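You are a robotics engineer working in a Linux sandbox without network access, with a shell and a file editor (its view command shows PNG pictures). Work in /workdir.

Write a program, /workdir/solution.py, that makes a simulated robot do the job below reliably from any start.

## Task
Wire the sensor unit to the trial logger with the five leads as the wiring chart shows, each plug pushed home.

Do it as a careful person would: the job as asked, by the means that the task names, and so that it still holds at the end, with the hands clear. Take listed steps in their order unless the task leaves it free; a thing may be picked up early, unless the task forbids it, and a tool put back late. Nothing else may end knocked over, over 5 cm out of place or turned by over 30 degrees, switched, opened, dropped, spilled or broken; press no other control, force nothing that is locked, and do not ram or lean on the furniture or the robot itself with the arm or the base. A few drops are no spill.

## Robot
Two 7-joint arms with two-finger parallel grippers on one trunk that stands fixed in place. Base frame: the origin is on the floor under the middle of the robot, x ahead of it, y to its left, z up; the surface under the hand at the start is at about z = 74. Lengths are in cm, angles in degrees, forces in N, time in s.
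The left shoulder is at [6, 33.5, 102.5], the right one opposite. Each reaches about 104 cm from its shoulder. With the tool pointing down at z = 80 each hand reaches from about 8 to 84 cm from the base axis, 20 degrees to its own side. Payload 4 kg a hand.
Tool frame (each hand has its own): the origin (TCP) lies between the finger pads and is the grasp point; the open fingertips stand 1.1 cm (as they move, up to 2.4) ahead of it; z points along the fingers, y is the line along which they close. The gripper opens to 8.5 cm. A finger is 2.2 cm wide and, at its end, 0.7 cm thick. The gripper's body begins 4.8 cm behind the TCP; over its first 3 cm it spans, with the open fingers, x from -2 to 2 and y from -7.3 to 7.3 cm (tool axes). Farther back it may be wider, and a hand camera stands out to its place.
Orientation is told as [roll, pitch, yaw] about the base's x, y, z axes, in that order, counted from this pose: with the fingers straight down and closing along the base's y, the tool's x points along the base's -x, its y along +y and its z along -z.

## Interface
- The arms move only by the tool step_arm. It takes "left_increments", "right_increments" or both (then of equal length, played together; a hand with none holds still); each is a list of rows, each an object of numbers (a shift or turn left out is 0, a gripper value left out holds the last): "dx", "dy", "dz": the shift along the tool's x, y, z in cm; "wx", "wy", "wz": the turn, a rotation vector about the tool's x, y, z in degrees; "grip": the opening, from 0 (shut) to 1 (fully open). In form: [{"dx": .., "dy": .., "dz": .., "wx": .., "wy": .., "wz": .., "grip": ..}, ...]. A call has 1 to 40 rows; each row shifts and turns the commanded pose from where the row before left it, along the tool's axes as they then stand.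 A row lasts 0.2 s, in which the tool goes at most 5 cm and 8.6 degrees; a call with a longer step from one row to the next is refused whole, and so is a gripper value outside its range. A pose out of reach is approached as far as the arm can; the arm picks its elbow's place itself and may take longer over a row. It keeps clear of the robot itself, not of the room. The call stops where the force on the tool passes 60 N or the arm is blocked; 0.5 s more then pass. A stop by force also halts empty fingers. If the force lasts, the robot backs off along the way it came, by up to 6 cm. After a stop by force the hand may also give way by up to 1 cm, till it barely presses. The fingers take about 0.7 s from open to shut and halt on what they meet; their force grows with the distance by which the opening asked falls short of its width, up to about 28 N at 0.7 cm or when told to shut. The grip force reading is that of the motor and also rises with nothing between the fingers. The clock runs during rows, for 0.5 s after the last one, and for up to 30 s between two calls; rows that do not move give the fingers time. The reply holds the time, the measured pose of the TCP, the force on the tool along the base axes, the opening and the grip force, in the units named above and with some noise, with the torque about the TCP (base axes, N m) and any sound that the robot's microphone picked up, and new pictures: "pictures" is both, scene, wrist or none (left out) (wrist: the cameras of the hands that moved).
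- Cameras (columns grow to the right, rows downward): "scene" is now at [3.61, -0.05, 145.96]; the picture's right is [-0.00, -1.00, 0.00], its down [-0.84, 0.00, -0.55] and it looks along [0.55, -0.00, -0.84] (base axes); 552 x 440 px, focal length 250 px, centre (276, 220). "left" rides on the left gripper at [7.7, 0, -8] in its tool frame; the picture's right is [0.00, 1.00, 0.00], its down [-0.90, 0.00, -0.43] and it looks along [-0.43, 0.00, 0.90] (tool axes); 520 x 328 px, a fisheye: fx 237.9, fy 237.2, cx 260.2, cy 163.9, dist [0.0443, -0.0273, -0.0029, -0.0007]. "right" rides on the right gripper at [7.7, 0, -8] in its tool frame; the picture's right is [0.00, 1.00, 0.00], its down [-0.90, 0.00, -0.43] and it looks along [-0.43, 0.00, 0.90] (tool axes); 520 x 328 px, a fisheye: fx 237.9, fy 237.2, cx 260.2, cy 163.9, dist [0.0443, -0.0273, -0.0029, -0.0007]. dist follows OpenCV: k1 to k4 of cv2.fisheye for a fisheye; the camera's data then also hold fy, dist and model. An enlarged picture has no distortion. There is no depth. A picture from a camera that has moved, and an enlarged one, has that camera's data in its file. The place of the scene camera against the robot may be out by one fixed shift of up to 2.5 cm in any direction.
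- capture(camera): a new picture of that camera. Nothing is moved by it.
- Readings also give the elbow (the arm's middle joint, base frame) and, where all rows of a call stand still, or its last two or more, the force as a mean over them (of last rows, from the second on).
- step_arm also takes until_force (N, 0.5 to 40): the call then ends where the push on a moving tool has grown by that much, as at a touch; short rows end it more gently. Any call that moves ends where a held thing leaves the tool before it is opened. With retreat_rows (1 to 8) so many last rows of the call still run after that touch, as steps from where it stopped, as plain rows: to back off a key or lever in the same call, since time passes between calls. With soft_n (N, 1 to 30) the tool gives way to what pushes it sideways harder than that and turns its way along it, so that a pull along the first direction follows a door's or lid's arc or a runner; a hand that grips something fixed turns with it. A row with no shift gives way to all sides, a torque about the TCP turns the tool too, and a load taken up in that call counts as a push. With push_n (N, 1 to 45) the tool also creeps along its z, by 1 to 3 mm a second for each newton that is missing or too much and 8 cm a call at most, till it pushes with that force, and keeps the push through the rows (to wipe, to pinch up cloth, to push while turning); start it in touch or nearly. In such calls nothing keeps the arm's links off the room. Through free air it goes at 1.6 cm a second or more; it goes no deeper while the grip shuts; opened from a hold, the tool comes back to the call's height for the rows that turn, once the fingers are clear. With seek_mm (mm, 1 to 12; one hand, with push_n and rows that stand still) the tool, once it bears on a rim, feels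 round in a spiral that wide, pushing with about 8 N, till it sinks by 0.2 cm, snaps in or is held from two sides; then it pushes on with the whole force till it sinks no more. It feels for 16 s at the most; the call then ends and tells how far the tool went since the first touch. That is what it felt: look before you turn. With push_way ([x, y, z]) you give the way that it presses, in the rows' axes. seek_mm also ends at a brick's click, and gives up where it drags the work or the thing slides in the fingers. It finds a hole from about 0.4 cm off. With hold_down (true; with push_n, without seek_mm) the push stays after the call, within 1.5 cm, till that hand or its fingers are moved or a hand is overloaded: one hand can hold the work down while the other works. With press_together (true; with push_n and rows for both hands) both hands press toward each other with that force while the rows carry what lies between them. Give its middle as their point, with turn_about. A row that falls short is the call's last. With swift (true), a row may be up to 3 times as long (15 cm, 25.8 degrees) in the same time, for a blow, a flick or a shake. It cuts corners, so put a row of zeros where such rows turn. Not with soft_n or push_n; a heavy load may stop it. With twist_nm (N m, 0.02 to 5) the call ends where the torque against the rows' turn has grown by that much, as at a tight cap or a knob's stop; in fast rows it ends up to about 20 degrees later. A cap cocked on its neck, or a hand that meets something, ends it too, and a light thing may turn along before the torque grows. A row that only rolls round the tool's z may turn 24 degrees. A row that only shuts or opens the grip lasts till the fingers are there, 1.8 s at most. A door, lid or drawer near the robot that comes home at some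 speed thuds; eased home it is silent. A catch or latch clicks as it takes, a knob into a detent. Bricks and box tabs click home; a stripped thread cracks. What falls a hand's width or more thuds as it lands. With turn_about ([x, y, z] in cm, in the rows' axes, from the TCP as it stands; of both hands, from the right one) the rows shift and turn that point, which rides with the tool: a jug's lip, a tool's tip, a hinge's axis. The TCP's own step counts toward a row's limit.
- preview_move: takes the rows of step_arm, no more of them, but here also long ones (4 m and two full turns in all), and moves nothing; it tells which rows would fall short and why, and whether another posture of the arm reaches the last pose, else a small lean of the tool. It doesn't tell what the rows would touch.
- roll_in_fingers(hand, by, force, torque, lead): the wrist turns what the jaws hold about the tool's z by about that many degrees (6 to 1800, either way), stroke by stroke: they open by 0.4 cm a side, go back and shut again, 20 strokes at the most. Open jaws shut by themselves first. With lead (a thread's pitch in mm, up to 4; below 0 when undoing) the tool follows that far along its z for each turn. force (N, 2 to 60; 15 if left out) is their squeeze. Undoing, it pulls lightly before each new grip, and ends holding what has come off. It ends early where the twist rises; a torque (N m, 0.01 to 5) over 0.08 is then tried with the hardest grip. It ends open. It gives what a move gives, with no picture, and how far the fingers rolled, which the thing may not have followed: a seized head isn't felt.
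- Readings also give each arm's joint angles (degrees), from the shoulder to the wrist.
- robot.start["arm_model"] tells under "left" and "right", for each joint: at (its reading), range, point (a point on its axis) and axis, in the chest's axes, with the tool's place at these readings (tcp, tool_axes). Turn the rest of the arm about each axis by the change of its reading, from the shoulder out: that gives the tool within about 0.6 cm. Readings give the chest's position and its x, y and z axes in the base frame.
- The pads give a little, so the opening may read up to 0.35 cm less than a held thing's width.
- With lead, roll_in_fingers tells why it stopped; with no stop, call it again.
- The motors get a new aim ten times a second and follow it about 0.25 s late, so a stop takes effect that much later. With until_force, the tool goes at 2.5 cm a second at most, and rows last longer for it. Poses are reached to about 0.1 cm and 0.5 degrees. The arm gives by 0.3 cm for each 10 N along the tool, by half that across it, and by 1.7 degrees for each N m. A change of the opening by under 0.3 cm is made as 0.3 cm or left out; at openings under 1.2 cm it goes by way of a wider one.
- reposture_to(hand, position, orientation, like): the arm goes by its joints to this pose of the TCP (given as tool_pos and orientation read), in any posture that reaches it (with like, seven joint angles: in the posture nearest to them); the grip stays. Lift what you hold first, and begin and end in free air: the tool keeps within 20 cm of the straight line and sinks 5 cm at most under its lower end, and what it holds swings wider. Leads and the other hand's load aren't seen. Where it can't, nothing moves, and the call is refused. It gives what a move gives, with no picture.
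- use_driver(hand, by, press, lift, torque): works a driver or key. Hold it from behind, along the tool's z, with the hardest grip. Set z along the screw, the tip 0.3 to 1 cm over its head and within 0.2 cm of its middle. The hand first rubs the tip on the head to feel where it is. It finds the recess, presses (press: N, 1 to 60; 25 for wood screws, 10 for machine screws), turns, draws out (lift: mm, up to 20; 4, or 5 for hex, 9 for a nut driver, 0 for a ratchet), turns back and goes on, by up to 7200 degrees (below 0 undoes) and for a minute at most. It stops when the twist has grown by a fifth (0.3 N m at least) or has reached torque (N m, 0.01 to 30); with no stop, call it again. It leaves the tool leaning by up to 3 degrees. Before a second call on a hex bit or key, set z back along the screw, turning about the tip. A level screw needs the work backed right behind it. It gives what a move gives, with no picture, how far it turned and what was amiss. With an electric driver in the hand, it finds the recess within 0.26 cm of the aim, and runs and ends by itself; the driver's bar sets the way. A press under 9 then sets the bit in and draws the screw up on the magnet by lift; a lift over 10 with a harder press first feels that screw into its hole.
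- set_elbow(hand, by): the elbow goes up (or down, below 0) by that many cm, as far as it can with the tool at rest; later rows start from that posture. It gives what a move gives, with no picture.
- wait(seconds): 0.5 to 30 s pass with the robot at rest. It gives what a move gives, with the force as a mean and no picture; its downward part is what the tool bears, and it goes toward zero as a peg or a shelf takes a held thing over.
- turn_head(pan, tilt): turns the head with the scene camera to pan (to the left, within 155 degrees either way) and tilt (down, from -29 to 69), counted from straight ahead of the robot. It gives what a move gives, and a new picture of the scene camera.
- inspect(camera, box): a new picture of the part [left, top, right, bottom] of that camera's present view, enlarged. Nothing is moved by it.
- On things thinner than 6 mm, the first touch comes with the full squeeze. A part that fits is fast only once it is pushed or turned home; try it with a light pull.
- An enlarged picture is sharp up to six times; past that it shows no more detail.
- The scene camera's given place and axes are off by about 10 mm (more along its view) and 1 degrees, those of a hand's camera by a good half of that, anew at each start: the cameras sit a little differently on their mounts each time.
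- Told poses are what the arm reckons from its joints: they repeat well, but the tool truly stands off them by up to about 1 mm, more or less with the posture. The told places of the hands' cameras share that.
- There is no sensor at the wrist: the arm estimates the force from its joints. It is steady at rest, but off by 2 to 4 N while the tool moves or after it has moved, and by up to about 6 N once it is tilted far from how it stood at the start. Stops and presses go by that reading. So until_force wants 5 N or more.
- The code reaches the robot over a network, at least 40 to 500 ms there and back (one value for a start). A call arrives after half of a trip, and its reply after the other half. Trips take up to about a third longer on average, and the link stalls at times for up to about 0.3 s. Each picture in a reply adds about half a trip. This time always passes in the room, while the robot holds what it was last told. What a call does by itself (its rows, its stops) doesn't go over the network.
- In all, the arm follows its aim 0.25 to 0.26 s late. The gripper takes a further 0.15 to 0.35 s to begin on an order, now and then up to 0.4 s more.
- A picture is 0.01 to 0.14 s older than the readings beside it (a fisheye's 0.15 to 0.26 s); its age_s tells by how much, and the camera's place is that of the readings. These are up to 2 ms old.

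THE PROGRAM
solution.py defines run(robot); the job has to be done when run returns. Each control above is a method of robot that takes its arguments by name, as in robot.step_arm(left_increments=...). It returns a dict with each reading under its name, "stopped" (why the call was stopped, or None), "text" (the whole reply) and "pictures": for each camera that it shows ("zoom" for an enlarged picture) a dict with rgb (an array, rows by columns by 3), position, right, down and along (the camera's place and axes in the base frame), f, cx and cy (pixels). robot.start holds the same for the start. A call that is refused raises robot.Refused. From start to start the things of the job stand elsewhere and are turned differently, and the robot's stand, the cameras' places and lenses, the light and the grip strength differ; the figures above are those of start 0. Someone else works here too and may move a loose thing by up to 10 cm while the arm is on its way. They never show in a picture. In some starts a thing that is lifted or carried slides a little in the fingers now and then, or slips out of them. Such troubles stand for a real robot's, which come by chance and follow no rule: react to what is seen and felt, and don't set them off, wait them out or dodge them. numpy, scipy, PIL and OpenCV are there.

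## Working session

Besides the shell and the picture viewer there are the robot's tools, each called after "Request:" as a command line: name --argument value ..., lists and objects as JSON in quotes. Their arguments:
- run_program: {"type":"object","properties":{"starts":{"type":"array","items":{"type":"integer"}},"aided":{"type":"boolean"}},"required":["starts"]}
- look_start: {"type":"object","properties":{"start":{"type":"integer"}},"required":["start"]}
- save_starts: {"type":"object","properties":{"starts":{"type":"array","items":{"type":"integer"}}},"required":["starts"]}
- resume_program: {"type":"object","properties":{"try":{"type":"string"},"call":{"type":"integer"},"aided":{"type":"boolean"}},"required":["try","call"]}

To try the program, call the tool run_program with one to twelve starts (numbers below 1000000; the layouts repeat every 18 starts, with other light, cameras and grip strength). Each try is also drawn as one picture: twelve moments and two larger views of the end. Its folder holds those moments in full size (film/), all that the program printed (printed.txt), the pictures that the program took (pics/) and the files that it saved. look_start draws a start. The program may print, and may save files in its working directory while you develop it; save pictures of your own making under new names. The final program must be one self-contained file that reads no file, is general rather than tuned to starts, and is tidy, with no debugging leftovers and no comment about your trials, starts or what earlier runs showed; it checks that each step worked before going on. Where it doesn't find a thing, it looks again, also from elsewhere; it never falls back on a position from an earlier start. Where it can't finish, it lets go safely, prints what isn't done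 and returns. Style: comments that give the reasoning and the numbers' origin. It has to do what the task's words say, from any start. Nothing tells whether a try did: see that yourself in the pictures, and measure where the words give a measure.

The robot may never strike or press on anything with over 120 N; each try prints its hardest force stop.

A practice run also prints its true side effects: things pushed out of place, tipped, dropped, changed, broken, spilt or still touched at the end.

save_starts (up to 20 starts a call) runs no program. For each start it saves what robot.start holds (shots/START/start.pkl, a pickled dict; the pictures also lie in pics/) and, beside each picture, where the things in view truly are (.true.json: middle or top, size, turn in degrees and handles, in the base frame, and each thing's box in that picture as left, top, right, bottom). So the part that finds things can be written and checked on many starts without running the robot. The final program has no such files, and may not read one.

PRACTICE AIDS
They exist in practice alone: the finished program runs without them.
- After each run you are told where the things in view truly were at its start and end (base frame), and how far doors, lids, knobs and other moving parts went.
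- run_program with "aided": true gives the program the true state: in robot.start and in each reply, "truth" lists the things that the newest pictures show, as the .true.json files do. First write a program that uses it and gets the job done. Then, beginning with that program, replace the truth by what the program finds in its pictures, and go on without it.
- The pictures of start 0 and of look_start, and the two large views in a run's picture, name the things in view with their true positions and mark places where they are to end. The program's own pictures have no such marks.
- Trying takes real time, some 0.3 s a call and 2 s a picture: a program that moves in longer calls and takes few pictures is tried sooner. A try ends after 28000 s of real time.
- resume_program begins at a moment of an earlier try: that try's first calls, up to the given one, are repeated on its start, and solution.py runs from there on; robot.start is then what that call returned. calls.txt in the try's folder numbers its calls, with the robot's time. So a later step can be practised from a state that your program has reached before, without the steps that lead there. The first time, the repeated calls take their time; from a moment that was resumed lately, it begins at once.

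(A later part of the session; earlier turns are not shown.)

```bash
cd /workdir && ls && ls src runs && cat src/p1_base.py src/p2_box.py
```

```text
dev.py
e1.py
exp_base.py
feas.py
iktest.py
kin.py
lib0.py
mont.py
pics
runs
shots
solution.py
src
start0
t_col.py
t_ring.py
v
runs:
002_start0
003_start0
004_start0
005_start0
006_start0
007_start15
007_start6
007_start8
008_start15
009_start0
010_start18
010_start19
010_start20
010_start30

src:
p1_base.py
p2_box.py
import itertools

import cv2
import numpy as np
from scipy.optimize import least_squares, linear_sum_assignment
from scipy.spatial.transform import Rotation

# ---------------------------------------------------------------------------
# The parts' sizes in cm, measured in enlarged hand-camera pictures.
# ---------------------------------------------------------------------------
TABLE_GUESS = 74.0                       # from the robot's data sheet; refined from the sockets
BOX_HALF_LENGTH, BOX_HALF_WIDTH, BOX_HEIGHT = 11.0, 5.0, 4.8
PITCH, RING_RADIUS, HOLE_RADIUS = 4.0, 1.02, 0.4
BARREL_RADIUS, BARREL_LENGTH = 0.7, 3.2
PIN_RADIUS, PIN_LENGTH = 0.3, 3.0
SLEEVE_RADII, SLEEVE_LENGTH = (0.38, 0.25), 1.0   # the black cone between barrel and cord
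CORD_RADIUS, CORD_LENGTH = 0.18, 43.0
COLOURS = ("red", "blue", "yellow", "green", "white")

UP = np.array([0.0, 0.0, 1.0])
SIDE = {"left": 1, "right": -1}


class Trouble(Exception):
    """A step did not work; the caller looks again and tries anew."""


# ---------------------------------------------------------------------------
# Geometry
# ---------------------------------------------------------------------------
def unit(v):
    v = np.asarray(v, float)
    return v / np.maximum(np.linalg.norm(v, axis=-1, keepdims=True), 1e-9)


def wrap(degrees):
    return (degrees + 180.0) % 360.0 - 180.0


def heading(azimuth, elevation=0.0):
    """Unit vector(s) at that angle from the base's x axis and above the horizontal."""
    a, e = np.broadcast_arrays(np.radians(azimuth), np.radians(elevation))
    return np.stack([np.cos(a) * np.cos(e), np.sin(a) * np.cos(e), np.sin(e)], -1)


def azimuth_of(v):
    return float(np.degrees(np.arctan2(v[1], v[0])))


def elevation_of(v):
    return float(np.degrees(np.arctan2(v[2], np.hypot(v[0], v[1]))))


def distance_to_segment(points, a, b):
    t = np.clip((points - a) @ (b - a) / max((b - a) @ (b - a), 1e-9), 0, 1)
    return np.linalg.norm(points - a - t[..., None] * (b - a), axis=-1)


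# ---------------------------------------------------------------------------
# Pictures
# ---------------------------------------------------------------------------
class Picture:
    """A picture with its camera model. `mount` (3 shifts in cm, 3 turns in degrees, in the
    camera's own axes) corrects the told place of the camera."""

    def __init__(self, data, mount=np.zeros(6)):
        self.data = data
        self.rgb = np.asarray(data["rgb"], np.float32)
        self.focal = np.array([data["f"], data.get("fy", data["f"])])
        self.centre = np.array([data["cx"], data["cy"]]) - 0.5   # told from the pixels' corner
        self.fisheye = data.get("dist")
        told = unit([data["right"], data["down"], data["along"]])
        self.position = np.asarray(data["position"], float) + mount[:3] @ told
        self.axes = Rotation.from_rotvec(mount[3:], degrees=True).as_matrix() @ told

    def project(self, points):
        c = (np.asarray(points) - self.position) @ self.axes.T
        if self.fisheye is None:
            return self.centre + self.focal * c[..., :2] / np.maximum(c[..., 2:], 1e-3)
        r = np.maximum(np.linalg.norm(c[..., :2], axis=-1, keepdims=True), 1e-9)
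        t = np.minimum(np.arctan2(r, c[..., 2:]), 1.4)
        bent = t * (1 + sum(k * t ** (2 * i + 2) for i, k in enumerate(self.fisheye)))
        return self.centre + self.focal * c[..., :2] * bent / r

    def inside(self, pixels, margin=1.0):
        size = np.array(self.rgb.shape[1::-1])
        return np.all((pixels >= margin) & (pixels <= size - 1 - margin), -1)

    def sample(self, pixels, image=None):
        """Colours at an array of pixels of shape (rows, columns, 2)."""
        return cv2.remap(self.rgb if image is None else image, pixels.astype(np.float32), None,
                         cv2.INTER_LINEAR, borderMode=cv2.BORDER_REPLICATE)


class Plan:
    """A level grid at some height, on which pictures are redrawn true to scale. Its columns
    run along `yaw` and its rows a quarter turn to the right of that, as seen from above."""

    def __init__(self, middle, yaw, half_size, step):
        self.step, self.yaw = step, yaw
        self.directions = np.array([heading(yaw), heading(yaw - 90)])
        self.half = np.round(np.array(half_size) / step).astype(int)
        self.middle = np.array(middle, float)
        columns, rows = (np.arange(-n, n + 1) for n in self.half)
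        self.points = self.place(np.stack(np.meshgrid(columns, rows), -1) + self.half)

    def place(self, cells):
        return self.middle + (np.asarray(cells) - self.half) * self.step @ self.directions

    def cell(self, points):
        return (np.asarray(points) - self.middle) @ self.directions.T / self.step + self.half

    def draw(self, pictures):
        """The colours on the grid, and where any of the pictures shows it."""
        rgb = np.zeros(self.points.shape, np.float32)
        seen = np.zeros(self.points.shape[:2], bool)
        for picture in pictures:
            pixels = picture.project(self.points)
            new = picture.inside(pixels) & ~seen
            rgb[new] = picture.sample(pixels)[new]
            seen |= new
        return rgb, seen


def blur(image, sigma):
    return cv2.GaussianBlur(image, (0, 0), sigma)


def peak_offset(before, at, after):
    """Where the top of a parabola through three samples lies, from the middle one."""
    return np.clip(0.5 * (before - after) / np.minimum(before - 2 * at + after, -1e-9), -0.5, 0.5)


def fit_outline(pictures, outline, guess, spread, rounds=3):
    """Fits a model's outline to the edges in the pictures.

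    outline(parameters, eye) gives points on the outline, its direction at each, and whether
    its left side is known to be the paler one. The parameters lie within about `spread`
    of `guess`. Returns them, their standard errors and, for each picture, which of the outline's
    points found an edge.
    """
    x = np.array(guess, float)
    spread = np.asarray(spread, float)
    scatter = np.random.default_rng(0).normal(size=(1500, len(x)))
    scatter *= np.linspace(0, 1, len(scatter))[:, None] ** 0.5
    for round_ in range(rounds):
        width = spread * 0.3 ** round_
        strengths, slopes, visible = [], [], []
        views = []
        for picture in pictures:
            points, directions, paler = outline(x, picture.position)
            pixels = picture.project(points)
            normals = unit(picture.project(points + 0.01 * directions) - pixels)[:, ::-1] * [-1, 1]
            # How far each point moves across its edge for one `spread` of each parameter.
            moved = [picture.project(outline(x + 0.01 * d, picture.position)[0]) for d in np.diag(spread)]
            slopes.append(np.stack([((m - pixels) * normals).sum(1) / 0.01 for m in moved], 1))
            views.append((picture, pixels, normals, paler))
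        slope = np.vstack(slopes)
        reach = int(np.clip(2.5 * np.linalg.norm(slope * width / spread, axis=1).max(), 6, 70))
        offsets = np.arange(-reach - 1, reach + 2)
        for picture, pixels, normals, paler in views:
            # Profiles across the edge, each a mean of five lines to quiet the grain.
            along = normals[:, ::-1] * [1, -1]
            line = pixels[:, None] + offsets[:, None] * normals[:, None]
            profile = sum(picture.sample(line + k * along[:, None]) for k in range(-2, 3)) / 5
            change = (profile[:, :-2] - profile[:, 2:]) / np.sqrt(profile[:, 1:-1].mean(2, keepdims=True) + 20)
            strength = np.where(paler[:, None], np.maximum(change[..., 1:].mean(2) * 1.7, 0),
                                np.linalg.norm(change, axis=2))
            strengths.append(cv2.GaussianBlur(strength.astype(np.float32), (5, 1), 0.9)
                             * picture.inside(line[:, 1:-1]))
            visible.append(len(pixels))
        strength = np.vstack(strengths)
        rows = np.arange(len(strength))
        peaks = np.zeros(strength.shape, bool)
        peaks[:, 1:-1] = ((strength[:, 1:-1] >= strength[:, :-2]) & (strength[:, 1:-1] > strength[:, 2:])
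                          & (strength[:, 1:-1] > 0.45))
        # Search: the trial that lays most of the outline on edges. Strong edges count little
        # more than weak ones, or print in the background would outweigh the outline.
        merit = cv2.GaussianBlur(np.tanh(strength / 2) * peaks, (0, 0), sigmaX=max(1.0, reach / 14), sigmaY=0.01)
        merit /= merit.max() + 1e-9
        prior = (x - guess) / spread
        step = np.zeros(len(x))
        for scale in (1.0, 0.35, 0.12):
            trials = step + scale * scatter * width / spread
            at = np.clip(np.round(trials @ slope.T).astype(int) + reach, 0, 2 * reach)
            step = trials[np.argmax(merit[rows, at].sum(1) - 0.5 * ((trials + prior) ** 2).sum(1))]
        # Polish: least squares on the nearest edges, with those that do not fit weighted down.
        for tolerance in (3.0, 2.0, 1.5, 1.5):
            expected = slope @ step + reach
            closeness = np.exp(-0.5 * ((np.arange(2 * reach + 1) - expected[:, None]) / tolerance) ** 2)
            nearest = np.clip((closeness * peaks * np.tanh(strength / 2)).argmax(1), 1, 2 * reach - 1)
            error = nearest + peak_offset(*(strength[rows, nearest + k] for k in (-1, 0, 1))) - expected
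            weight = (peaks[rows, nearest] * np.tanh(strength[rows, nearest] / 2)
                      * np.maximum(0, 1 - (error / (1.5 * tolerance)) ** 2) ** 2)
            normal = slope.T @ (slope * weight[:, None]) + np.eye(len(x))
            step = step + np.linalg.solve(normal, slope.T @ (weight * error) - prior - step)
        x = x + step * spread
    found = np.split(weight > 0.12, np.cumsum(visible)[:-1])
    return x, np.sqrt(np.diag(np.linalg.inv(normal))) * spread, found


# ---------------------------------------------------------------------------
# The two boxes
# ---------------------------------------------------------------------------
class Box:
    """`middle` is the middle socket's mouth; `yaw` points along the row of sockets, to the
    right as one reads the labels. The labels are on the side that faces the robot."""

    def __init__(self, name, middle, yaw):
        self.name, self.middle, self.yaw = name, np.array(middle, float), yaw
        self.print = None

    def point(self, right, back=0.0, up=0.0):
        right, back, up = (np.asarray(v, float)[..., None] for v in (right, back, up))
        return self.middle + right * heading(self.yaw) + back * heading(self.yaw + 90) + up * UP

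    def local(self, points):
        return (points - self.middle) @ np.array([heading(self.yaw), heading(self.yaw + 90), UP]).T

    def socket(self, index):
        return self.point((np.asarray(index) - 2) * PITCH)

    def corners(self, margin=0.0):
        signs = np.array(list(itertools.product((-1, 1), (-1, 1), (0, -1))))
        return self.point(*(signs * [BOX_HALF_LENGTH + margin, BOX_HALF_WIDTH + margin, BOX_HEIGHT]).T)

    def distance(self, points):
        """From the box's surface; below zero inside it."""
        d = (np.abs(self.local(points) + [0, 0, BOX_HEIGHT / 2])
             - [BOX_HALF_LENGTH, BOX_HALF_WIDTH, BOX_HEIGHT / 2])
        return np.linalg.norm(np.maximum(d, 0), axis=-1) + np.minimum(d.max(-1), 0)

    def top_plan(self, step, margin=0.0):
        return Plan(self.middle, self.yaw, (BOX_HALF_LENGTH + margin, BOX_HALF_WIDTH + margin), step)


def paleness(rgb):
    """High on the white rings and print, low on both the red and the dark top."""
    return rgb[..., 1:].min(-1)


def ring_response(rgb, step):
    """How much each cell of a plan looks like a socket: a pale ring, dark inside and all round."""
    pale = np.log(paleness(rgb) + 15)
    n = int(1.6 / step)
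    x, y = np.meshgrid(*[np.arange(-n, n + 1) * step] * 2)
    r, quarter = np.hypot(x, y), (np.arctan2(y, x) + np.pi / 4) // (np.pi / 2) % 4

    def mean(mask):
        return cv2.filter2D(pale, -1, (mask / mask.sum()).astype(np.float32))

    ring = (r > HOLE_RADIUS + 0.1) & (r < RING_RADIUS - 0.1)
    around = (r > RING_RADIUS + 0.15) & (r < 1.6)
    rims = np.min([mean(ring & (quarter == k)) - mean(around & (quarter == k)) for k in range(4)], 0)
    return np.maximum(np.minimum(rims, 2 * (mean(ring) - mean(r < HOLE_RADIUS - 0.1))), 0)


def find_rows(picture, plan):
    """Rows of five free sockets on a plan, best first, as (score, middle, yaw, is red)."""
    rgb, seen = plan.draw([picture])
    response = cv2.dilate(ring_response(rgb, plan.step) * seen, np.ones((3, 3), np.uint8))
    best, best_yaw = np.zeros_like(response), np.zeros_like(response)
    for yaw in np.arange(-150.0, -29.0, 1.5):       # the labels face the robot, within 60 degrees
        stride = plan.directions @ heading(yaw) * PITCH / plan.step
        five = [cv2.warpAffine(response, np.c_[np.eye(2), k * stride], response.shape[::-1]) for k in range(-2, 3)]
        total = 0.5 * (np.mean(five, 0) + np.min(five, 0))
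        best_yaw[total > best] = yaw
        best = np.maximum(best, total)
    best, rows = blur(best, 1.0), []
    for _ in range(2):
        row, column = np.unravel_index(best.argmax(), best.shape)
        box = Box("", plan.place((column, row)), float(best_yaw[row, column]))
        top = box.distance(plan.points) < 0.1
        red, green, _ = np.median(rgb[top], 0)
        rows.append((float(best[row, column]), box.middle, box.yaw, bool(red > 1.6 * green)))
        best[box.distance(plan.points) < 4] = 0
    return rows


def ring_outline(centres):
    """The outer edges of level rings, anticlockwise, for fit_outline."""
    angles = np.arange(0, 360, 12)
    points = (centres[:, None] + RING_RADIUS * heading(angles)).reshape(-1, 3)
    return points, np.tile(heading(angles + 90), (len(centres), 1)), np.ones(len(points), bool)
```

```bash
cd /workdir && cat exp_base.py kin.py dev.py mont.py t_ring.py
```

```text
import numpy as np, time
from scipy.spatial.transform import Rotation as Ro
SHOWQ=True
UP=np.array([0,0,1.]); R0=np.diag([-1.,1,-1]); SIDE={'left':1,'right':-1}
def heading(az): return np.array([np.cos(np.radians(az)),np.sin(np.radians(az)),0])
def frame(psi,beta):
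    a=heading(psi); t=np.radians(beta)
    z=-UP*np.cos(t)+a*np.sin(t); x=(UP*np.sin(t)+a*np.cos(t))
    return np.c_[x,np.cross(z,x),z]
def wrap(a): return (a+180)%360-180
CAM=np.array([7.7,0,-8]); LOOK=np.array([-0.4325,0,0.9016])
class Bot:
    def __init__(s,robot):
        s.r=robot; s.last=dict(robot.start); s.psi={'left':-180.,'right':180.}
    def call(s,name,quiet=False,**k):
        r=getattr(s.r,name)(**k)
        s.last.update(r)
        if not quiet and name not in('inspect','capture'):
          for h in ([k['hand']] if 'hand' in k else [h for h in SIDE if h+'_increments' in k]):
            extra=[l for l in r['text'].split('\n') if not l.startswith(('left_','right_','chest','head','clock','left j','right j'))]
            print(name,r.get('clock'),h,r.get(h+'_tool_pos'),np.round(s.state(h)[3:],1),'F',r.get(h+'_contact_force'),'w',r.get(h+'_width'),r.get(h+'_finger_force'),*(('q',np.round(r.get(h+'_joint angles')).astype(int)) if SHOWQ else ()),extra or '')
        return r
    def pose(s,h):
        return np.array(s.last[h+'_tool_pos']),Ro.from_euler('xyz',s.last[h+'_orientation'],degrees=True).as_matrix()@R0
    def state(s,h):
        p,R=s.pose(h); psi=np.degrees(np.arctan2(R[1,1],R[0,1]))+90
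        return np.r_[p,s.psi[h]+wrap(psi-s.psi[h]),np.degrees(np.arctan2(R[2,0],-R[2,2]))]
    def rows(s,h,way,v=4.5,w=8.):
        p,R=s.pose(h); a=s.state(h); out=[]
        for b in way:
            b=np.array(b,float)
            n=int(max(1,np.ceil(np.linalg.norm(b[:3]-a[:3])/v),np.ceil(np.hypot(*(b[3:]-a[3:]))/w)))
            for k in range(1,n+1):
                c=a+(b-a)*k/n; Rn=frame(*c[3:])
                out.append(dict(zip(('dx','dy','dz','wx','wy','wz'),map(float,np.r_[R.T@(c[:3]-p),Ro.from_matrix(R.T@Rn).as_rotvec(degrees=True)]))))
                p,R=c[:3],Rn
            a=b
        return out
    def move(s,ways,v=4.5,w=8.,grip=None,**k):
        rows={h:s.rows(h,way,v,w) for h,way in ways.items()}
        n=max(map(len,rows.values()))
        for h in rows:
            rows[h]+=[{}]*(n-len(rows[h])); s.psi[h]=ways[h][-1][3]
            if grip is not None: rows[h][0]['grip']=grip
        for i in range(0,n,40):
            r=s.call('step_arm',**{h+'_increments':v[i:i+40] for h,v in rows.items()},**k)
        return r
    def grip(s,h,g,**k): return s.call('step_arm',**{h+'_increments':[dict(grip=g)]},**k)
    def zoom(s,cam,box): return s.call('inspect',camera=cam,box=[int(b) for b in box])['pictures']['zoom']
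def view(target,psi,beta,dist):
    R=frame(psi,beta); return np.r_[target-R@(CAM+LOOK*dist),psi,beta]
def park(h): return [36,SIDE[h]*54,104,SIDE[h]*90,10]
def proj(pic,P):
    d=np.array(P)-pic['position']; z=d@pic['along']
    return np.stack([pic['cx']+pic['f']*(d@pic['right'])/z,pic['cy']+pic['f']*(d@pic['down'])/z],-1)
import numpy as np, pickle
from scipy.spatial.transform import Rotation as Ro
def unit(v): v=np.asarray(v,float); return v/np.linalg.norm(v)
def rot(axis,deg):
    x,y,z=axis; c=np.cos(np.radians(deg)); s=np.sin(np.radians(deg)); C=1-c
    return np.array([[c+x*x*C,x*y*C-z*s,x*z*C+y*s],[y*x*C+z*s,c+y*y*C,y*z*C-x*s],[z*x*C-y*s,z*y*C+x*s,c+z*z*C]])
class Arm:
    def __init__(s,start,hand):
        m=start['arm_model'][hand]; c=np.array(start['chest position'])
        s.at=np.array(m['at']); s.rng=np.array(m['range']); s.pt=np.array(m['point'])+c; s.ax=np.array([unit(a) for a in m['axis']])
        s.tcp=np.array(m['tcp'])+c; s.R=np.array(m['tool_axes']).T
    def fk(s,q):
        R=np.eye(3); t=np.zeros(3); P=[];A=[]
        for i in range(7):
            p=R@s.pt[i]+t; a=R@s.ax[i]; P.append(p); A.append(a)
            r=rot(a,q[i]-s.at[i]); R=r@R; t=r@(t-p)+p
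        return R@s.tcp+t,R@s.R,np.array(P),np.array(A)
    def ik(s,p,R,q0,n=60,margin=3):
        q=np.array(q0,float)
        for k in range(n):
            pp,RR,P,A=s.fk(q)
            e=np.r_[(p-pp)/30,Ro.from_matrix(R@RR.T).as_rotvec()]
            if np.abs(e).max()<1e-3: return q
            J=np.vstack([np.cross(A,pp-P).T/30,A.T])
            free=np.ones(7)
            for _ in range(2):
                Jf=J*free
                d=np.degrees(Jf.T@np.linalg.solve(Jf@Jf.T+0.002*np.eye(6),e))
                hit=((q>=s.rng[:,1]-margin-1e-6)&(d>0))|((q<=s.rng[:,0]+margin+1e-6)&(d<0))
                if not hit.any(): break
                free[hit]=0
            d*=min(1,25/np.abs(d).max())
            q=np.clip(q+d,s.rng[:,0]+margin,s.rng[:,1]-margin)
        return None
import json,glob,cv2,numpy as np,os,pickle
def load(f):
    d=json.load(open(f[:-4]+'.json')); d['rgb']=cv2.imread(f)[:,:,::-1].copy()
    for k in('position','right','down','along','dist'):
        if k in d: d[k]=np.array(d[k])
    return d
def src():
    return ''.join(open(f).read() for f in sorted(glob.glob('/workdir/src/p*.py')))
import sys,cv2,numpy as np,os
def mont(files,out,cols=3,scale=1.0):
    ims=[cv2.imread(f) if isinstance(f,str) else f for f in files]
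    h=max(i.shape[0] for i in ims); w=max(i.shape[1] for i in ims)
    rows=(len(ims)+cols-1)//cols
    g=np.zeros((rows*h,cols*w,3),np.uint8)
    for k,i in enumerate(ims):
        i=i.copy()
        if isinstance(files[k],str): cv2.putText(i,os.path.basename(files[k])[:-4],(3,14),0,0.5,(0,255,255),1)
        g[k//cols*h:k//cols*h+i.shape[0],k%cols*w:k%cols*w+i.shape[1]]=i
    if scale!=1: g=cv2.resize(g,None,fx=scale,fy=scale,interpolation=cv2.INTER_AREA if scale<1 else cv2.INTER_CUBIC)
    cv2.imwrite(out,g)
if __name__=='__main__':
    mont(sys.argv[4:],sys.argv[1],int(sys.argv[2]),float(sys.argv[3]))
from dev import *
exec(src())
import time
from mont import mont
for run in sorted(glob.glob('runs/010*')):
    fs=sorted(glob.glob(run+'/pics/*.png'))
    sc=Picture(load(fs[3])); t=time.time()
    rows=find_rows(sc,Plan([62,0,78.8],-90,(60,32),0.2)); print(run,'%.1fs'%(time.time()-t),[(round(r[0],2),r[1].round(1),r[2],r[3]) for r in rows])
    zs=[f for f in fs if 'zoom' in f]
    rows=find_rows(Picture(load(zs[0])),Plan((rows[0][1]+rows[1][1])/2,-90,(32,20),0.15)); print('  ',[(round(r[0],2),r[1].round(1),r[2],r[3]) for r in rows])
    rows.sort(key=lambda r:not r[3])
    for k,hand in enumerate(SIDE):
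        obs=[]
        for f in zs[4+5*k:9+5*k]:
            pic=Picture(load(f))
            r=find_rows(pic,Plan(rows[k][1],-90,(15,12),0.12))[0]
            for i in range(5):
                c=r[1]+heading(r[2])*PITCH*(i-2)
                if not pic.inside(pic.project(c),25): continue
                ang=np.linspace(0,2*np.pi,32,endpoint=False)
                sp=heading(np.degrees(ang))
                x,e,fd=fit_outline([pic],lambda x,eye:ring_spokes(np.array([[x[0],x[1],c[2]]]),sp,x[2]),[c[0],c[1],1.05],[0.2,0.2,0.1])
                if fd[0].mean()>0.8: obs.append((pic.data,i,pic.project([x[0],x[1],c[2]]),x[2],np.linalg.norm(c-pic.position)))
        def res(x):
            out=[]
            for d,i,uv,_,_ in obs:
                p=Picture({**d,'rgb':d['rgb'][:1,:1]},x[:6]); out.append(p.project(x[6:9]+heading(x[9],x[10])*x[11]*(i-2))-uv)
            return np.r_[np.ravel(out),x[:6]/0.6*0.5]
        s=least_squares(res,np.r_[np.zeros(6),rows[k][1],rows[k][2],0,3.9])
        rad=[o[3]*np.linalg.norm(s.x[6:9]+heading(s.x[9])*s.x[11]*(o[1]-2)-Picture(o[0],s.x[:6]).position)/o[4] for o in obs]
        print('   ',hand,len(obs),'mount',s.x[:6].round(2),'box',s.x[6:].round(3),'rms %.2f'%np.sqrt(np.mean(s.fun[:-6]**2)),'ring %.3f+-%.3f'%(np.mean(rad),np.std(rad)))
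```

View /workdir/start0/pics/000_scene.png

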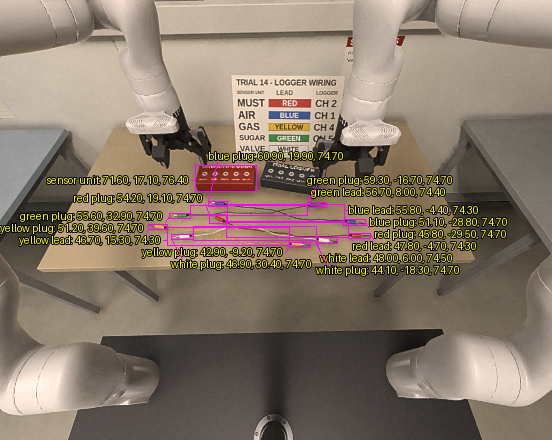

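```bash
cd /workdir && ls runs/010_start18/pics runs/003_start0/pics runs/004_start0/pics runs/005_start0/pics | grep -v json | tr '\n' ' '; python3 mont.py v/a.png 3 1 $(ls runs/010_start18/pics/*zoom.png | head -6)
```

```text
runs/003_start0/pics: 000_left.png 000_right.png 000_scene.png 003_left.png 003_scene.png 004_left.png 005_left.png 005_scene.png 006_left.png 007_left.png 008_left.png 008_scene.png 009_zoom.png  runs/004_start0/pics: 010_left.png 010_scene.png 012_left.png 012_scene.png 013_right.png 014_zoom.png 015_left.png 015_scene.png 016_zoom.png 017_zoom.png 018_zoom.png  runs/005_start0/pics: 018_left.png 018_scene.png 021_left.png 029_left.png 037_left.png 039_zoom.png 040_left.png 041_left.png 041_scene.png 042_zoom.png  runs/010_start18/pics: 000_left.png 000_right.png 000_scene.png 001_scene.png 002_zoom.png 003_zoom.png 004_zoom.png 005_zoom.png 007_zoom.png 010_zoom.png 012_zoom.png 015_zoom.png 017_zoom.png 021_zoom.png 024_zoom.png 026_zoom.png 029_zoom.png 031_zoom.png 
```

View /workdir/v/a.png

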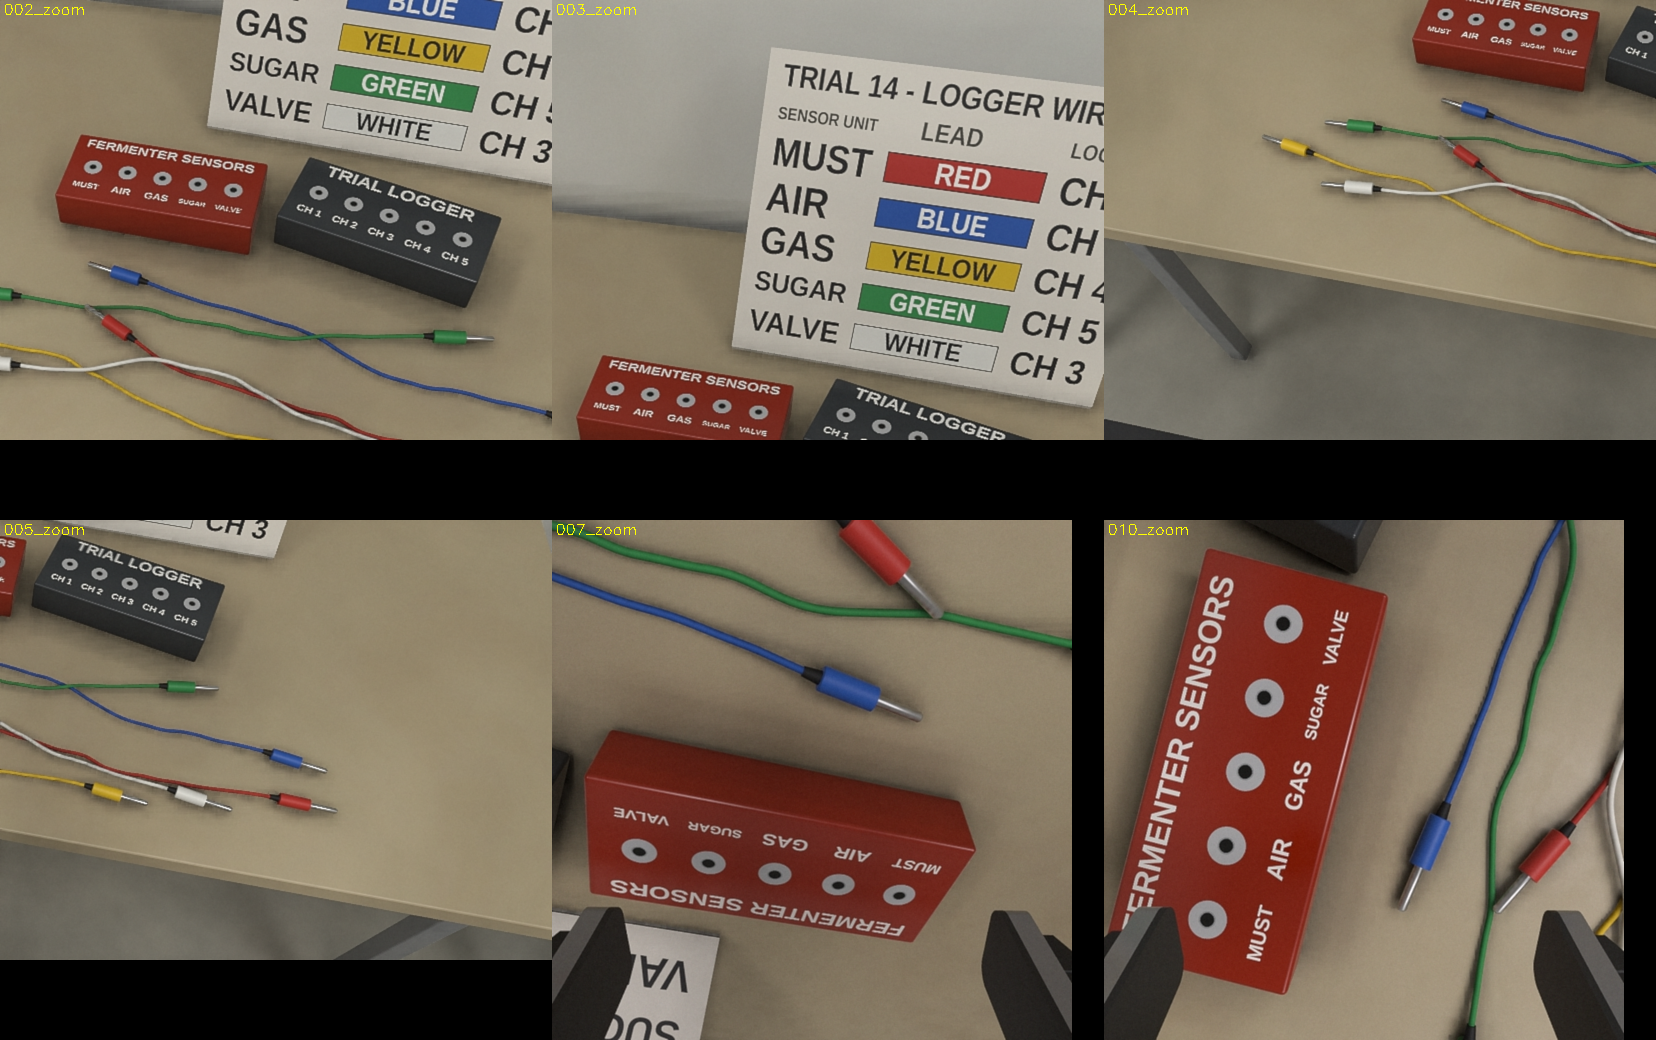

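```bash
cd /workdir && python3 mont.py v/a.png 3 1 runs/003_start0/pics/004_left.png runs/003_start0/pics/007_left.png runs/003_start0/pics/009_zoom.png runs/004_start0/pics/015_left.png runs/004_start0/pics/016_zoom.png runs/005_start0/pics/042_zoom.png; for f in runs/004_start0/pics/016_zoom.json runs/004_start0/pics/015_left.json; do cat $f; echo; done; tail -30 runs/005_start0/printed.txt | cut -c1-220
```

```text
{"position": [58.71, 13.62, 87.1], "right": [0.0384, 0.9993, -0.0002], "down": [0.3817, -0.0145, 0.9242], "along": [0.9235, -0.0356, -0.382], "f": 637.6, "cx": 260.6, "cy": 272.2, "age_s": 0.178}
{"position": [58.72, 13.64, 87.07], "right": [0.0378, 0.9993, 0.0002], "down": [0.3806, -0.0146, 0.9247], "along": [0.9239, -0.0349, -0.3809], "f": 237.9, "cx": 260.2, "cy": 163.9, "fy": 237.2, "dist": [0.0443, -0.0273, -0.0029, -0.0007], "model": "fisheye", "age_s": 0.2}
    [([71.6, 13.2, 81.9], 1, [78.3, 85.5]), ([57.7, -13.6, 74.7], 90, [73.9, 75.5]), ([71.6, 17.1, 76.4], 0, [74.0, 78.8])]
step_arm 43.0 left [69.74, 13.2, 84.55] [-0.2, -41.9, -2.0] F [1.3, 0.0, 1.9] w 1.36 28.3 q [34.2, 43.8, 16.3, 101.8, -53.4, -5.7, -149.4] None ["left joints allow a turn about the tool's z of: [360.0, -60.0]"]
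    [([71.6, 13.2, 81.7], 1, [78.1, 85.3]), ([57.7, -13.6, 74.7], 90, [73.9, 75.5]), ([71.6, 17.1, 76.4], 0, [74.0, 78.8])]
step_arm 44.4 left [69.76, 13.21, 84.32] [-0.2, -42.0, -2.0] F [3.0, 1.0, 2.6] w 1.36 27.6 q [33.8, 44.0, 15.6, 101.8, -53.1, -6.3, -149.5] None ["left joints allow a turn about the tool's z of: [360.0, -60.0]"]
    [([71.6, 13.2, 81.5], 1, [77.9, 85.1]), ([57.7, -13.6, 74.7], 90, [73.9, 75.5]), ([71.6, 17.1, 76.4], 0, [74.0, 78.8])]
step_arm 45.9 left [69.79, 13.2, 84.2] [-0.1, -42.1, -2.0] F [1.6, 0.7, 6.1] w 1.36 27.4 q [33.4, 44.1, 14.9, 101.9, -52.9, -7.0, -149.5] None ["left joints allow a turn about the tool's z of: [360.0, -60.0]"]
    [([71.6, 13.1, 81.4], 2, [77.7, 85.0]), ([57.6, -13.6, 74.7], 90, [73.9, 75.5]), ([71.6, 17.1, 76.4], 0, [74.0, 78.8])]
step_arm 47.3 left [69.81, 13.18, 84.15] [-0.1, -42.3, -2.0] F [0.7, 0.1, 8.0] w 1.36 27.4 q [33.2, 44.2, 14.5, 101.9, -52.7, -7.4, -149.6] None ["left joints allow a turn about the tool's z of: [360.0, -60.0]"]
    [([71.6, 13.1, 81.3], 2, [77.7, 85.0]), ([57.7, -13.6, 74.7], 90, [73.9, 75.5]), ([71.6, 17.1, 76.4], 0, [74.0, 78.8])]
step_arm 48.7 left [69.87, 13.16, 84.12] [-0.3, -42.6, -1.9] F [0.3, -0.5, 10.6] w 1.36 27.2 q [32.4, 44.2, 13.3, 102.1, -52.2, -8.3, -149.8] None ["left joints allow a turn about the tool's z of: [360.0, -60.0]"]
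    [([71.6, 13.1, 81.3], 3, [77.7, 84.9]), ([57.7, -13.6, 74.7], 90, [73.9, 75.5]), ([71.6, 17.1, 76.4], 0, [74.0, 78.8])]
step_arm 50.3 left [69.91, 13.16, 84.08] [-0.4, -42.8, -1.8] F [-1.3, -1.0, 13.8] w 1.36 27.3 q [31.9, 44.2, 12.5, 102.2, -51.9, -9.0, -149.9] None ["left joints allow a turn about the tool's z of: [360.0, -60.0]"]
    [([71.7, 13.1, 81.3], 3, [77.6, 84.9]), ([57.7, -13.6, 74.7], 90, [73.9, 75.5]), ([71.6, 17.1, 76.4], 0, [74.0, 78.8])]
step_arm 51.8 left [69.93, 13.17, 84.06] [-0.4, -43.0, -1.8] F [-3.0, -0.6, 16.8] w 1.36 27.8 q [31.6, 44.3, 12.0, 102.2, -51.6, -9.6, -150.0] None ["left joints allow a turn about the tool's z of: [360.0, -60.0]"]
    [([71.7, 13.1, 81.3], 4, [77.6, 84.9]), ([57.7, -13.6, 74.7], 90, [73.9, 75.5]), ([71.6, 17.1, 76.4], 0, [74.0, 78.8])]
step_arm 53.2 left [69.93, 13.16, 84.04] [-0.4, -43.2, -1.8] F [-2.8, -0.1, 19.0] w 1.36 27.7 q [31.2, 44.3, 11.4, 102.4, -51.3, -10.3, -150.2] None ["left joints allow a turn about the tool's z of: [360.0, -60.0]"]
    [([71.7, 13.1, 81.3], 4, [77.6, 84.9]), ([57.7, -13.6, 74.7], 90, [73.9, 75.5]), ([71.6, 17.1, 76.4], 0, [74.0, 78.8])]
step_arm 54.7 left [69.96, 13.13, 83.97] [-0.3, -43.5, -1.8] F [-4.9, 0.5, 21.3] w 1.36 27.8 q [30.9, 44.4, 10.7, 102.5, -51.0, -11.0, -150.3] None ["left joints allow a turn about the tool's z of: [360.0, -60.0]"]
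    [([71.7, 13.1, 81.3], 4, [77.6, 84.9]), ([57.7, -13.6, 74.7], 90, [73.9, 75.6]), ([71.6, 17.1, 76.4], 0, [74.0, 78.8])]
step_arm 56.1 left [70.01, 13.12, 83.86] [-0.4, -43.6, -1.8] F [-4.8, 0.8, 23.1] w 1.36 27.9 q [30.5, 44.6, 10.2, 102.5, -50.8, -11.4, -150.4] None ["left joints allow a turn about the tool's z of: [360.0, -150.0]"]
    [([71.7, 13.1, 81.3], 4, [77.6, 84.9]), ([57.7, -13.6, 74.7], 90, [73.9, 75.6]), ([71.6, 17.1, 76.4], 0, [74.0, 78.8])]
step_arm 57.6 left [70.03, 13.11, 83.73] [-0.4, -43.8, -1.7] F [-3.9, 0.7, 23.8] w 1.36 28.2 q [30.1, 44.7, 9.5, 102.6, -50.4, -12.1, -150.6] None ["left joints allow a turn about the tool's z of: [360.0, -140.0]"]
    [([71.7, 13.1, 81.3], 4, [77.6, 84.9]), ([57.7, -13.6, 74.7], 90, [73.9, 75.6]), ([71.6, 17.1, 76.4], 0, [74.0, 78.8])]
step_arm 59.0 left [70.06, 13.13, 83.65] [-0.4, -43.9, -1.8] F [-6.3, 1.1, 25.7] w 1.36 27.9 q [29.8, 44.9, 9.1, 102.6, -50.2, -12.6, -150.8] None ["left joints allow a turn about the tool's z of: [360.0, -140.0]"]
    [([71.7, 13.1, 81.3], 4, [77.6, 84.9]), ([57.7, -13.6, 74.7], 90, [73.9, 75.6]), ([71.6, 17.1, 76.4], 0, [74.0, 78.8])]
step_arm 62.0 left [70.02, 13.14, 83.65] [-0.3, -44.1, -1.8] F [1.7, 0.2, 2.5] w 2.55 0.1 q [29.6, 44.8, 8.6, 102.9, -50.2, -13.2, -150.7] None ["left joints allow a turn about the tool's z of: [360.0, -60.0]"]
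    [([71.6, 13.2, 81.5], 2, [77.8, 85.1]), ([57.6, -13.6, 74.7], 90, [73.9, 75.5]), ([71.6, 17.1, 76.4], 0, [74.0, 78.8])]
step_arm 63.8 left [64.42, 13.41, 87.66] [-0.5, -42.1, -1.7] F [2.2, -0.9, 1.2] w 2.55 0.0 q [37.7, 36.1, 16.4, 110.8, -57.2, -8.4, -146.4] None ["left joints allow a turn about the tool's z of: [360.0, -50.0]"]
    [([71.6, 13.2, 81.5], 2, [77.8, 85.1]), ([57.6, -13.6, 74.7], 90, [73.9, 75.5]), ([71.6, 17.1, 76.4], 0, [74.0, 78.8])]
57.091047525405884
```

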